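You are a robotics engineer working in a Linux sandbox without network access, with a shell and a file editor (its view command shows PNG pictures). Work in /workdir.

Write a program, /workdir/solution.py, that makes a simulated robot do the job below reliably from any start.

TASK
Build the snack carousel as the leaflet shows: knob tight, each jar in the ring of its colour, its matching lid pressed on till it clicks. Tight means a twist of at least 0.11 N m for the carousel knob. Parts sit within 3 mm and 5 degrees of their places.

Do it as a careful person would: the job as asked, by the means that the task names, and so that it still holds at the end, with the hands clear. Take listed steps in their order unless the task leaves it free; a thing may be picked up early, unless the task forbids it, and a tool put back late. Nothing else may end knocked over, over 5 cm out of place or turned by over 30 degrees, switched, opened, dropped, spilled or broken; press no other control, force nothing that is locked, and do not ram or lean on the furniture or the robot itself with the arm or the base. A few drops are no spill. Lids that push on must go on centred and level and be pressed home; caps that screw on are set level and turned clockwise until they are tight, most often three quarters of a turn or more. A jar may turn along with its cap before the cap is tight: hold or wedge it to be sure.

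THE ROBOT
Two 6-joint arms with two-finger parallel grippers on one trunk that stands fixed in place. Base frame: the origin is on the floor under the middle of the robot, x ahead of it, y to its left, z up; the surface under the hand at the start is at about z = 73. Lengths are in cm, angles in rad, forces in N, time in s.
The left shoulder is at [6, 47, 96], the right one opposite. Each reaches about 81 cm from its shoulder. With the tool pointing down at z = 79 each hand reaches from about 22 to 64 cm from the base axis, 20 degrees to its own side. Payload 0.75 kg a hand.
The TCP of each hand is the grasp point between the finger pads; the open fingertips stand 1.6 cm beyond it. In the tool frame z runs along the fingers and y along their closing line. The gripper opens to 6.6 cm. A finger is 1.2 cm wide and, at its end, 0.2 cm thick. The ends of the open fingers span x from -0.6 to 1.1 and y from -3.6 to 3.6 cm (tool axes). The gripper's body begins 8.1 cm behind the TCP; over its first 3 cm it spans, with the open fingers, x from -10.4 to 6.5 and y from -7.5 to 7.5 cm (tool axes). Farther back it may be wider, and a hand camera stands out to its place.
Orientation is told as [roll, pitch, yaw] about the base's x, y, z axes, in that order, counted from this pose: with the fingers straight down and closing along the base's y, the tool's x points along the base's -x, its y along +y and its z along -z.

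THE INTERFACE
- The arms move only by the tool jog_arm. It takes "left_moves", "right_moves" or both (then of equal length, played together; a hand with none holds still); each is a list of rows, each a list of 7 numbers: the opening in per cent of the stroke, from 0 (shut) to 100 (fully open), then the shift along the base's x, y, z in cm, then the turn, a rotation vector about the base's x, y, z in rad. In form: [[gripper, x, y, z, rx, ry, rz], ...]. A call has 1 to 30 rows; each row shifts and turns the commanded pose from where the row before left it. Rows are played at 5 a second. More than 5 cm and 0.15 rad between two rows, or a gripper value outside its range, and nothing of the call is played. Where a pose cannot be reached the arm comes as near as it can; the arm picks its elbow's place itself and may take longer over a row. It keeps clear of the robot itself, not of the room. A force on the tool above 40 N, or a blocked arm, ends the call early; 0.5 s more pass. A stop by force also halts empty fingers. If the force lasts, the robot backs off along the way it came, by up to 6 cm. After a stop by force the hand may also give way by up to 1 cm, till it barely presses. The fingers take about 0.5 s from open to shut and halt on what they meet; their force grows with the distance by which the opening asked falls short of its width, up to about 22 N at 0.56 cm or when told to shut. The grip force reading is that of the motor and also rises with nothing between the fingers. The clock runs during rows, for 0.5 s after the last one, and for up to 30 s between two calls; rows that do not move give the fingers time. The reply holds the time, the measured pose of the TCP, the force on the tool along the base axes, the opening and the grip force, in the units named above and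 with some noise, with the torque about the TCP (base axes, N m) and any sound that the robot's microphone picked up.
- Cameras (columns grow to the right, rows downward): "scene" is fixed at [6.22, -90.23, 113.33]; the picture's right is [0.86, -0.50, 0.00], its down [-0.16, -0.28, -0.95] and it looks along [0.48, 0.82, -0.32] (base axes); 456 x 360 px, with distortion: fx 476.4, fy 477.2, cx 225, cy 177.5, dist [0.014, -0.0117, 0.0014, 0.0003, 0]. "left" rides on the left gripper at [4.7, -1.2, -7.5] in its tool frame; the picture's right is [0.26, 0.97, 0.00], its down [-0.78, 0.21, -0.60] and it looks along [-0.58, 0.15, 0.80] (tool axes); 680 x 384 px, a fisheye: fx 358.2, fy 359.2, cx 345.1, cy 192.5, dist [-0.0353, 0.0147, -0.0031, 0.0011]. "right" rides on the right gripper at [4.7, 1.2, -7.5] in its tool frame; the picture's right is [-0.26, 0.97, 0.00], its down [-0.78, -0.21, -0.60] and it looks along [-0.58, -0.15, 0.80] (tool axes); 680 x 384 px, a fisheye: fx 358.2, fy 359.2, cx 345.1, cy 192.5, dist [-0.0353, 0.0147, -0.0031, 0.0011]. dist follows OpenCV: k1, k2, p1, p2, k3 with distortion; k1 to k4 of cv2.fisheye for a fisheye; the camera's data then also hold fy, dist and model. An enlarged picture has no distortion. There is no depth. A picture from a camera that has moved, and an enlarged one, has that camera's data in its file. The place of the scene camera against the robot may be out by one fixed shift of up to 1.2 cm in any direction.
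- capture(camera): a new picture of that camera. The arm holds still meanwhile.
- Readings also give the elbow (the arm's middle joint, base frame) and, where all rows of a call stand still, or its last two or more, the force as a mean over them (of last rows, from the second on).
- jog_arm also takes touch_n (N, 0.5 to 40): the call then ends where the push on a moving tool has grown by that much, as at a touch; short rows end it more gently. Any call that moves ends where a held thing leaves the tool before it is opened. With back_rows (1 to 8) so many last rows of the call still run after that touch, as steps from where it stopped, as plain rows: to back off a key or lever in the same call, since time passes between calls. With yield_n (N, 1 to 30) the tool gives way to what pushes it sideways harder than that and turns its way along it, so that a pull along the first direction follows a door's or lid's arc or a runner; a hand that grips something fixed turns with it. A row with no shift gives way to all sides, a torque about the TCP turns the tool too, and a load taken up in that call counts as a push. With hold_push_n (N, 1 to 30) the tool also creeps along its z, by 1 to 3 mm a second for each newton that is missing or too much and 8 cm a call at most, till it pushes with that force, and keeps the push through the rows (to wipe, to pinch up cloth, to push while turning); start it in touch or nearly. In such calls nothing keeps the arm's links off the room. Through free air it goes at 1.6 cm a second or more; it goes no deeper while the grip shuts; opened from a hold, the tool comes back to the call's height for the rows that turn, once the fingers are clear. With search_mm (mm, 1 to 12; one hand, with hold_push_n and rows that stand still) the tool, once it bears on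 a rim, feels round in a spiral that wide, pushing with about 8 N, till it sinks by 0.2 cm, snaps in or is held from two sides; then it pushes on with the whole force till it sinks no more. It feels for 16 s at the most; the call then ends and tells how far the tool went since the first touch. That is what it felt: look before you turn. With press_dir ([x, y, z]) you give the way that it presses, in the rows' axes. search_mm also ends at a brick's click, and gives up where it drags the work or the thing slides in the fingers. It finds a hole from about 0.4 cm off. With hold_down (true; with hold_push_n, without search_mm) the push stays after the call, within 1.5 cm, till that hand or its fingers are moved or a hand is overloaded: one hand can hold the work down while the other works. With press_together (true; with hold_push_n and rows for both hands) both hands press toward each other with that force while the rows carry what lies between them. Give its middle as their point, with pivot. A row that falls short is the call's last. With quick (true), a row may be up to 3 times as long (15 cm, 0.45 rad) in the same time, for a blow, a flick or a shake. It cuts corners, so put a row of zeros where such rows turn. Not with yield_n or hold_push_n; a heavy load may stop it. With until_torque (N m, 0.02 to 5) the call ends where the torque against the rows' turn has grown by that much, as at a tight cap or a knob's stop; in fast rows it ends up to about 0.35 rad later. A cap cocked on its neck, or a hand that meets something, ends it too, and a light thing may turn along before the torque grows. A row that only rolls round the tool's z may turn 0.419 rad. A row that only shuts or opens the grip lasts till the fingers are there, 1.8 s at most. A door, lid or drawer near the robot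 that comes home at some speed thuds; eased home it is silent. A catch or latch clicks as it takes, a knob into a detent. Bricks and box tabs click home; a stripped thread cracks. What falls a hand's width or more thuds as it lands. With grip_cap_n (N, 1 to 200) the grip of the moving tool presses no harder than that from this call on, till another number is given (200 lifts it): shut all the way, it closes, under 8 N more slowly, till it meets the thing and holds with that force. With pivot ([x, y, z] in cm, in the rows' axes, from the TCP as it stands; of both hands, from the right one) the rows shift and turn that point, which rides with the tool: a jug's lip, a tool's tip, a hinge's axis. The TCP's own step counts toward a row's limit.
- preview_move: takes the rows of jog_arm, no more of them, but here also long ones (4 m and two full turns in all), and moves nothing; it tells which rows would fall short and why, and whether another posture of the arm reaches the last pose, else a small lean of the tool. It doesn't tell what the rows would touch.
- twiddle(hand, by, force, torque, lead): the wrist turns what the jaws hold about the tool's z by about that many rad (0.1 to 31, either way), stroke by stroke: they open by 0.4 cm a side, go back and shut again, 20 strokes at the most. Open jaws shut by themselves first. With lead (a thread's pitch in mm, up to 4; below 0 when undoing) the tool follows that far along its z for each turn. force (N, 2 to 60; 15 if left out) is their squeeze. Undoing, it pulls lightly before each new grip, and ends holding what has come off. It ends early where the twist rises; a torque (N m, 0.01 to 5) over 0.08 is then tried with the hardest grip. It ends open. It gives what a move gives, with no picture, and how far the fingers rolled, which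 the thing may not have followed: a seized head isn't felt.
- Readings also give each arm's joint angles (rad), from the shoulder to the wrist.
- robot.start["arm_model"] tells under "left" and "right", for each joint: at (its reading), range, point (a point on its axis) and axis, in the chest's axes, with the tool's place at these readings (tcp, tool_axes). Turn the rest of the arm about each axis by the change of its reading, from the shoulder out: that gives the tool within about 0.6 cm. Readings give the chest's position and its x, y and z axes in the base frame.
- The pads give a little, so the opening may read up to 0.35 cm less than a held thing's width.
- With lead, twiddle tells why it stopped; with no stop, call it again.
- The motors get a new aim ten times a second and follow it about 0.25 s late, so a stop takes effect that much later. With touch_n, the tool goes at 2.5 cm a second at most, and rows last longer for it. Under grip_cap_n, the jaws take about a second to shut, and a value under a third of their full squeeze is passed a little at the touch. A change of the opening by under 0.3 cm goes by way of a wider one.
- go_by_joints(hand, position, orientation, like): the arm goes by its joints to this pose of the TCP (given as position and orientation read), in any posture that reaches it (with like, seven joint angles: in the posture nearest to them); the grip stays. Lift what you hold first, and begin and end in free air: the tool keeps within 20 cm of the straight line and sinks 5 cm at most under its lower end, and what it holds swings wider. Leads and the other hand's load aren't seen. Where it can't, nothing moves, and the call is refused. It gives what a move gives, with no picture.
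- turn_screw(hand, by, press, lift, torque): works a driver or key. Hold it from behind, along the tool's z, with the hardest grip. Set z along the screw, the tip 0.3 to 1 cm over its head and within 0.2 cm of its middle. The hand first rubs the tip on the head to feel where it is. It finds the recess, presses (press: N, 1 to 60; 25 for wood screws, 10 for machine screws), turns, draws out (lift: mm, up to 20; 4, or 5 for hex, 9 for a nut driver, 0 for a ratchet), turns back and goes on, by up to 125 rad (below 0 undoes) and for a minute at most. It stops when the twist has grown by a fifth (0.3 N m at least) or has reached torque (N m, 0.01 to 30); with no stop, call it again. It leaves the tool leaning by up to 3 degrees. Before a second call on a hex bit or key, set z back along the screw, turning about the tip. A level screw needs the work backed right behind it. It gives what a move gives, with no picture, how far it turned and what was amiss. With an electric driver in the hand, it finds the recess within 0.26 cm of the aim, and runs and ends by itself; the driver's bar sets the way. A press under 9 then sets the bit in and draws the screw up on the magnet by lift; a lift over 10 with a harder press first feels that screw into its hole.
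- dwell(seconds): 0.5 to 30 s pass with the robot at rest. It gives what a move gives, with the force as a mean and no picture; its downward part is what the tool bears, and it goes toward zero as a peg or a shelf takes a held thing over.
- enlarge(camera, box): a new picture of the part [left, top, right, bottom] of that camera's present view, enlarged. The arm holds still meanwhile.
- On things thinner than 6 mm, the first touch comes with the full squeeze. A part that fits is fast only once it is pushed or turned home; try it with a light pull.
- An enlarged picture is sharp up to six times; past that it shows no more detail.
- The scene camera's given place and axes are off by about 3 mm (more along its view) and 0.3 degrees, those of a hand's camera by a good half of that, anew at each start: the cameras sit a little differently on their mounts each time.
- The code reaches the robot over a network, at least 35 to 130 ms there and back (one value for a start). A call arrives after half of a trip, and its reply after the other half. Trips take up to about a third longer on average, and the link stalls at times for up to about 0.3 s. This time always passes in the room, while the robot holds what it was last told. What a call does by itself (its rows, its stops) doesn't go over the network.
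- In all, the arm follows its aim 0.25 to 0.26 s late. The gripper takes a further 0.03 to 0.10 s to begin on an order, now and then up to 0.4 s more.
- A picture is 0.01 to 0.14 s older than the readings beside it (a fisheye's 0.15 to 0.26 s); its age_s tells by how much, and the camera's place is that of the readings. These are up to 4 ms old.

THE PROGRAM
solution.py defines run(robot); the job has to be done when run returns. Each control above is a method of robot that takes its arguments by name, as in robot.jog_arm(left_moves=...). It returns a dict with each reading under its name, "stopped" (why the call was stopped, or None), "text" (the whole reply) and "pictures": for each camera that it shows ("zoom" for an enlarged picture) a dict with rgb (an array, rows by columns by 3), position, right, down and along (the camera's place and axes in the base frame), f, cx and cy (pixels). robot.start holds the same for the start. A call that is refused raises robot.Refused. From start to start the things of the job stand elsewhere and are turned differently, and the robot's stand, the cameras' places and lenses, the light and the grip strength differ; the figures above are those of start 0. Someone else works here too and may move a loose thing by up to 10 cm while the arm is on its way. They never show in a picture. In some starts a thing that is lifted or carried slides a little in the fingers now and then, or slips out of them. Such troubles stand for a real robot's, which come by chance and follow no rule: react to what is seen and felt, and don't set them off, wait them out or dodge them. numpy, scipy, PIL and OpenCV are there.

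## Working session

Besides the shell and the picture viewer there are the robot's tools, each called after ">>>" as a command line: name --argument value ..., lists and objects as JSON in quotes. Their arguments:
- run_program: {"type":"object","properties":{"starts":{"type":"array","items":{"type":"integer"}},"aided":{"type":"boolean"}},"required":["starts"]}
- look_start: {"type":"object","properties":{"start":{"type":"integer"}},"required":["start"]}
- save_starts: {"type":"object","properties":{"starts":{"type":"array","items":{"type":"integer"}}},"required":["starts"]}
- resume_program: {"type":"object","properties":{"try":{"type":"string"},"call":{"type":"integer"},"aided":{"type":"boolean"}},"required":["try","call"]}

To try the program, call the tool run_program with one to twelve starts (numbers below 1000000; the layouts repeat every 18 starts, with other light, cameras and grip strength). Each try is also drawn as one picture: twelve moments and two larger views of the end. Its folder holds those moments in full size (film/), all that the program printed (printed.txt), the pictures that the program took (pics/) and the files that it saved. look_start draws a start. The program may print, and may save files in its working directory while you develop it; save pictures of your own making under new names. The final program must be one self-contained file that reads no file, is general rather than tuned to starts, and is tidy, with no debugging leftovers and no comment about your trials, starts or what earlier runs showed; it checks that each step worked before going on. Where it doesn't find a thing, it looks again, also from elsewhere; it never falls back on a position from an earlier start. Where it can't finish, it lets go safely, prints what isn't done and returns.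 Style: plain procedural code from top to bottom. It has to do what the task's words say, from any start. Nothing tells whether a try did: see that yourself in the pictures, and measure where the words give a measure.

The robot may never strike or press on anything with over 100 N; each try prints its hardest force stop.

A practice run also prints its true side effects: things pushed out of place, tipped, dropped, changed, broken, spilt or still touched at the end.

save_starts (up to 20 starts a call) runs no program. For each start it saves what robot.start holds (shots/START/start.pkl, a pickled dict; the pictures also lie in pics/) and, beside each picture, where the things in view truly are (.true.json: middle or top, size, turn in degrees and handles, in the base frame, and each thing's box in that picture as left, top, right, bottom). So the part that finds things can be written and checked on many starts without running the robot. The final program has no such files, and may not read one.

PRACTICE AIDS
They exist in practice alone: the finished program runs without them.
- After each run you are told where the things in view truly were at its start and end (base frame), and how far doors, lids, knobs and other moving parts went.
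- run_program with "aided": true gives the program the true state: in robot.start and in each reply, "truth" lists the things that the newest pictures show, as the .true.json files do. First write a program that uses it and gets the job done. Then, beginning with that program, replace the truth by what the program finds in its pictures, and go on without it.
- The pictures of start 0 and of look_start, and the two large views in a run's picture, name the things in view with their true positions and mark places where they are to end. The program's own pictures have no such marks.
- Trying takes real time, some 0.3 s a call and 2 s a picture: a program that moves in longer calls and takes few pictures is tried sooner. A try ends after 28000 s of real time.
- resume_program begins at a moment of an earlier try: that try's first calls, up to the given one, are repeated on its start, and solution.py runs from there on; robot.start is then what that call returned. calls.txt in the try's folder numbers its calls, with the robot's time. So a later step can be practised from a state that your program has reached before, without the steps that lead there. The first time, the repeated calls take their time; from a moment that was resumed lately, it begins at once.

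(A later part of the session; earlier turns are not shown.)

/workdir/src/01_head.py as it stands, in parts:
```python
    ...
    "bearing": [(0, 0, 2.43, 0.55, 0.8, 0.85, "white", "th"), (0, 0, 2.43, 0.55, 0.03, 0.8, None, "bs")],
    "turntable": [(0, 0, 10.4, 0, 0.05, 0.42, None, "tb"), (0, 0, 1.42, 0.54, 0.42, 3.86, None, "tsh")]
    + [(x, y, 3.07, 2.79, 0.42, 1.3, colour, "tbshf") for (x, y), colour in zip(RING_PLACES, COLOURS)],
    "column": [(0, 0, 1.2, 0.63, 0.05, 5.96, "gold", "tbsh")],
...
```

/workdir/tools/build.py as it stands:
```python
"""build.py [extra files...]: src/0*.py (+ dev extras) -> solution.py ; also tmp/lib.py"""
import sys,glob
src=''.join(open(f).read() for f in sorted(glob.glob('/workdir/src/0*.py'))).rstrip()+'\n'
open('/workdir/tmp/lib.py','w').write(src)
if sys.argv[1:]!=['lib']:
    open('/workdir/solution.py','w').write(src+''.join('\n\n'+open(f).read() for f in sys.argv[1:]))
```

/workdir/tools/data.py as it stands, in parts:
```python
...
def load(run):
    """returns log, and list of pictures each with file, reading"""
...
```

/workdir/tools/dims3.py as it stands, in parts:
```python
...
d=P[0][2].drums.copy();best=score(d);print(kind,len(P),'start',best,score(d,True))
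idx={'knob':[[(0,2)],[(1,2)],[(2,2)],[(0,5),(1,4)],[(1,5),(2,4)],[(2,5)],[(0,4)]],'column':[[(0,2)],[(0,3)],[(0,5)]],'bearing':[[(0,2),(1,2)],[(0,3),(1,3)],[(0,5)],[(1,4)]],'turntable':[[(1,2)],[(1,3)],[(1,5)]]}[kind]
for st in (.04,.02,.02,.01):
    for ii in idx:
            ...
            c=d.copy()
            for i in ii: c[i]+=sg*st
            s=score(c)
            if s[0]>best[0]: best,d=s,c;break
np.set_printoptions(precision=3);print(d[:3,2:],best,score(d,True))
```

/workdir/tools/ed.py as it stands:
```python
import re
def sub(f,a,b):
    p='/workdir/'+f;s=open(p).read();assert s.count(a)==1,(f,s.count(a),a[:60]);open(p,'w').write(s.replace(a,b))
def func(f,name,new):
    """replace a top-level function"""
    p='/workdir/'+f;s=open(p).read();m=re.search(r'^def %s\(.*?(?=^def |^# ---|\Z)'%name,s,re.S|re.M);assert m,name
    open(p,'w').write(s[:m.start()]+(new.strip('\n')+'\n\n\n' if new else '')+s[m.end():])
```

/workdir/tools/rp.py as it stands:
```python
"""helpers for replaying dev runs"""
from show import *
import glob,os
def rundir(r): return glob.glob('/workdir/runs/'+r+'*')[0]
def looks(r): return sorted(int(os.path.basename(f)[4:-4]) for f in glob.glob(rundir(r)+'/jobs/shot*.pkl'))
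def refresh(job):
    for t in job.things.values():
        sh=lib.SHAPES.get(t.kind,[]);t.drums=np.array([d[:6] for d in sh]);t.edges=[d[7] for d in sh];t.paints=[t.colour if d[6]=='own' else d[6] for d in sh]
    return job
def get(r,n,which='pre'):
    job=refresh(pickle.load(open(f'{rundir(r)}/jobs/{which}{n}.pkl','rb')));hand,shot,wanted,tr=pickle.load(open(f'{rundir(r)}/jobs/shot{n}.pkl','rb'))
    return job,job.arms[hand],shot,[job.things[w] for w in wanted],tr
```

View /workdir/tmp/a.png

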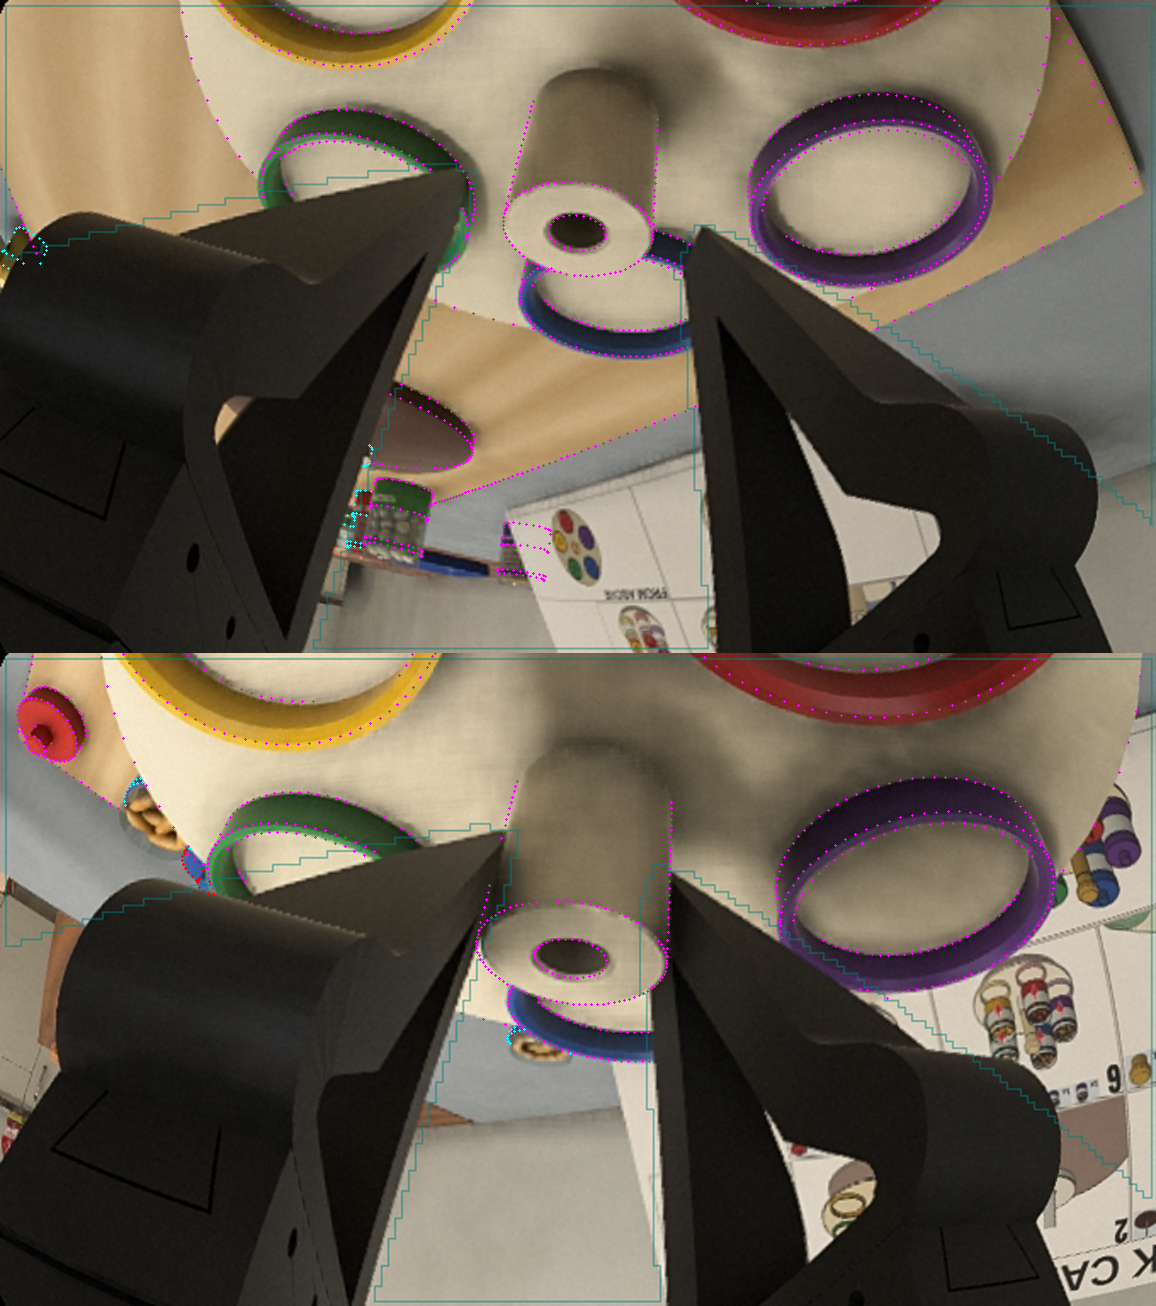

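```bash
cd /workdir/tools; python3 - <<'EOF'
s=open('dims3.py').read()
s=s.replace("'turntable':[[(1,2)],[(1,3)],[(1,5)]]","'turntable':[[(k,5) for k in range(2,7)],[(k,2) for k in range(2,7)],[(k,3) for k in range(2,7)],[(0,5)]+[(k,4) for k in range(1,7)],'R',[(0,2)],[(1,2)],[(1,5)]]")
s=s.replace("            for i in ii: c[i]+=sg*st\n","            if ii=='R': c[:,:2]*=1+sg*st/7\n            else:\n                for i in ii: c[i]+=sg*st\n").replace("(.04,.02,.02,.01)","(.08,.04,.04,.02,.02,.01)").replace("d[:3,2:]","d[:3]")
open('dims3.py','w').write(s)
EOF
OMP_NUM_THREADS=1 python3 dims3.py turntable 020_start5 020_start2 014 | sed 's/np.float64//g'
```

```text
turntable 18 start ((0.48722069158958314), (-0.011212851766422808), (0.008279226797692774)) ((0.46857312011102376), (-0.120927881336604), (0.055498372328251874))
[[ 0.    0.   10.43  0.    0.05  0.56]
 [ 0.    0.    1.41  0.54  0.56  3.97]
 [ 7.02  0.    3.12  2.9   0.56  1.48]] ((0.6085626409527932), (-0.0005397833596012703), (0.014079593477215685)) ((0.653374950802856), (-0.033786953066398014), (0.11777019056580787))
```

```bash
cd /workdir; cat > tmp/e.py <<'EOF'
import sys; sys.path.insert(0,'/workdir/tools')
from ed import *
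f='src/01_head.py'
sub(f,'(0, 0, 10.4, 0, 0.05, 0.42, None, "tb"), (0, 0, 1.42, 0.54, 0.42, 3.86,','(0, 0, 10.42, 0, 0.05, 0.5, None, "tb"), (0, 0, 1.41, 0.54, 0.5, 3.9,')
sub(f,'(x, y, 3.07, 2.79, 0.42, 1.3,','(x, y, 3.12, 2.9, 0.5, 1.41,')
EOF
python3 tmp/e.py; python3 tools/build.py lib; cd tools; sed -i 's/(.08,.04,.04,.02,.02,.01)/(.04,.02,.02,.01)/' dims3.py; OMP_NUM_THREADS=1 python3 dims3.py turntable 020_start5 020_start2 014 | sed 's/np.float64//g'; python3 - <<'EOF'
import pickle
log=pickle.load(open('/workdir/runs/020_start5/log.pkl','rb'))
T={}
for n,k,r in log[-12:]:
    for t in r.get('truth',[]): T[t['name']]=t
for n,t in T.items(): print(n,t['centre'],t['foot_top_z'],t['tilt'],t['yaw'])
EOF
```

```text
turntable 18 start ((0.5695871852195308), (-0.007500166890777319), (0.010398682812333396)) ((0.6125684982839353), (-0.10374845079701167), (0.1160598081783711))
[[ 0.    0.   10.46  0.    0.05  0.52]
 [ 0.    0.    1.42  0.54  0.52  3.93]
 [ 7.04  0.    3.13  2.91  0.52  1.44]] ((0.6077206668493452), (0.001888083302874897), (0.014848221628436097)) ((0.6612629502576196), (-0.026188168114850793), (0.12013019207239561))
carousel base [49.6, 0.4, 81.0] [73.9, 88.1] 0 -117.0
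bearing ring [49.6, 0.4, 76.2] [75.6, 76.8] 2 -100.0
carousel turntable [49.6, 0.4, 78.6] [76.2, 81.1] 2 -83.0
carousel column [49.7, 0.4, 83.6] [80.6, 86.6] 0 -11.0
red snack jar [42.7, -0.4, 80.8] [77.2, 84.4] 2 -91.0
yellow snack jar [48.4, -6.4, 80.9] [77.3, 84.5] 2 64.0
green snack jar [55.7, -2.9, 80.7] [77.1, 84.3] 2 23.0
blue snack jar [54.7, 5.2, 80.5] [76.9, 84.1] 2 73.0
purple snack jar [46.7, 6.8, 80.5] [76.9, 84.2] 2 113.0
carousel knob [49.6, 0.4, 88.4] [86.7, 90.0] 0 175.0
red jar lid [42.8, -0.3, 84.7] [83.2, 86.2] 2 103.0
yellow jar lid [48.5, -6.3, 84.8] [83.3, 86.2] 2 -25.0
green jar lid [55.8, -2.8, 84.5] [83.1, 86.0] 2 -68.0
blue jar lid [54.8, 5.4, 84.3] [82.9, 85.8] 2 166.0
purple jar lid [46.7, 6.9, 84.4] [82.9, 85.9] 2 -126.0
carousel board [43.6, -0.1, 73.4] [73.0, 73.9] 0 -90.0
```

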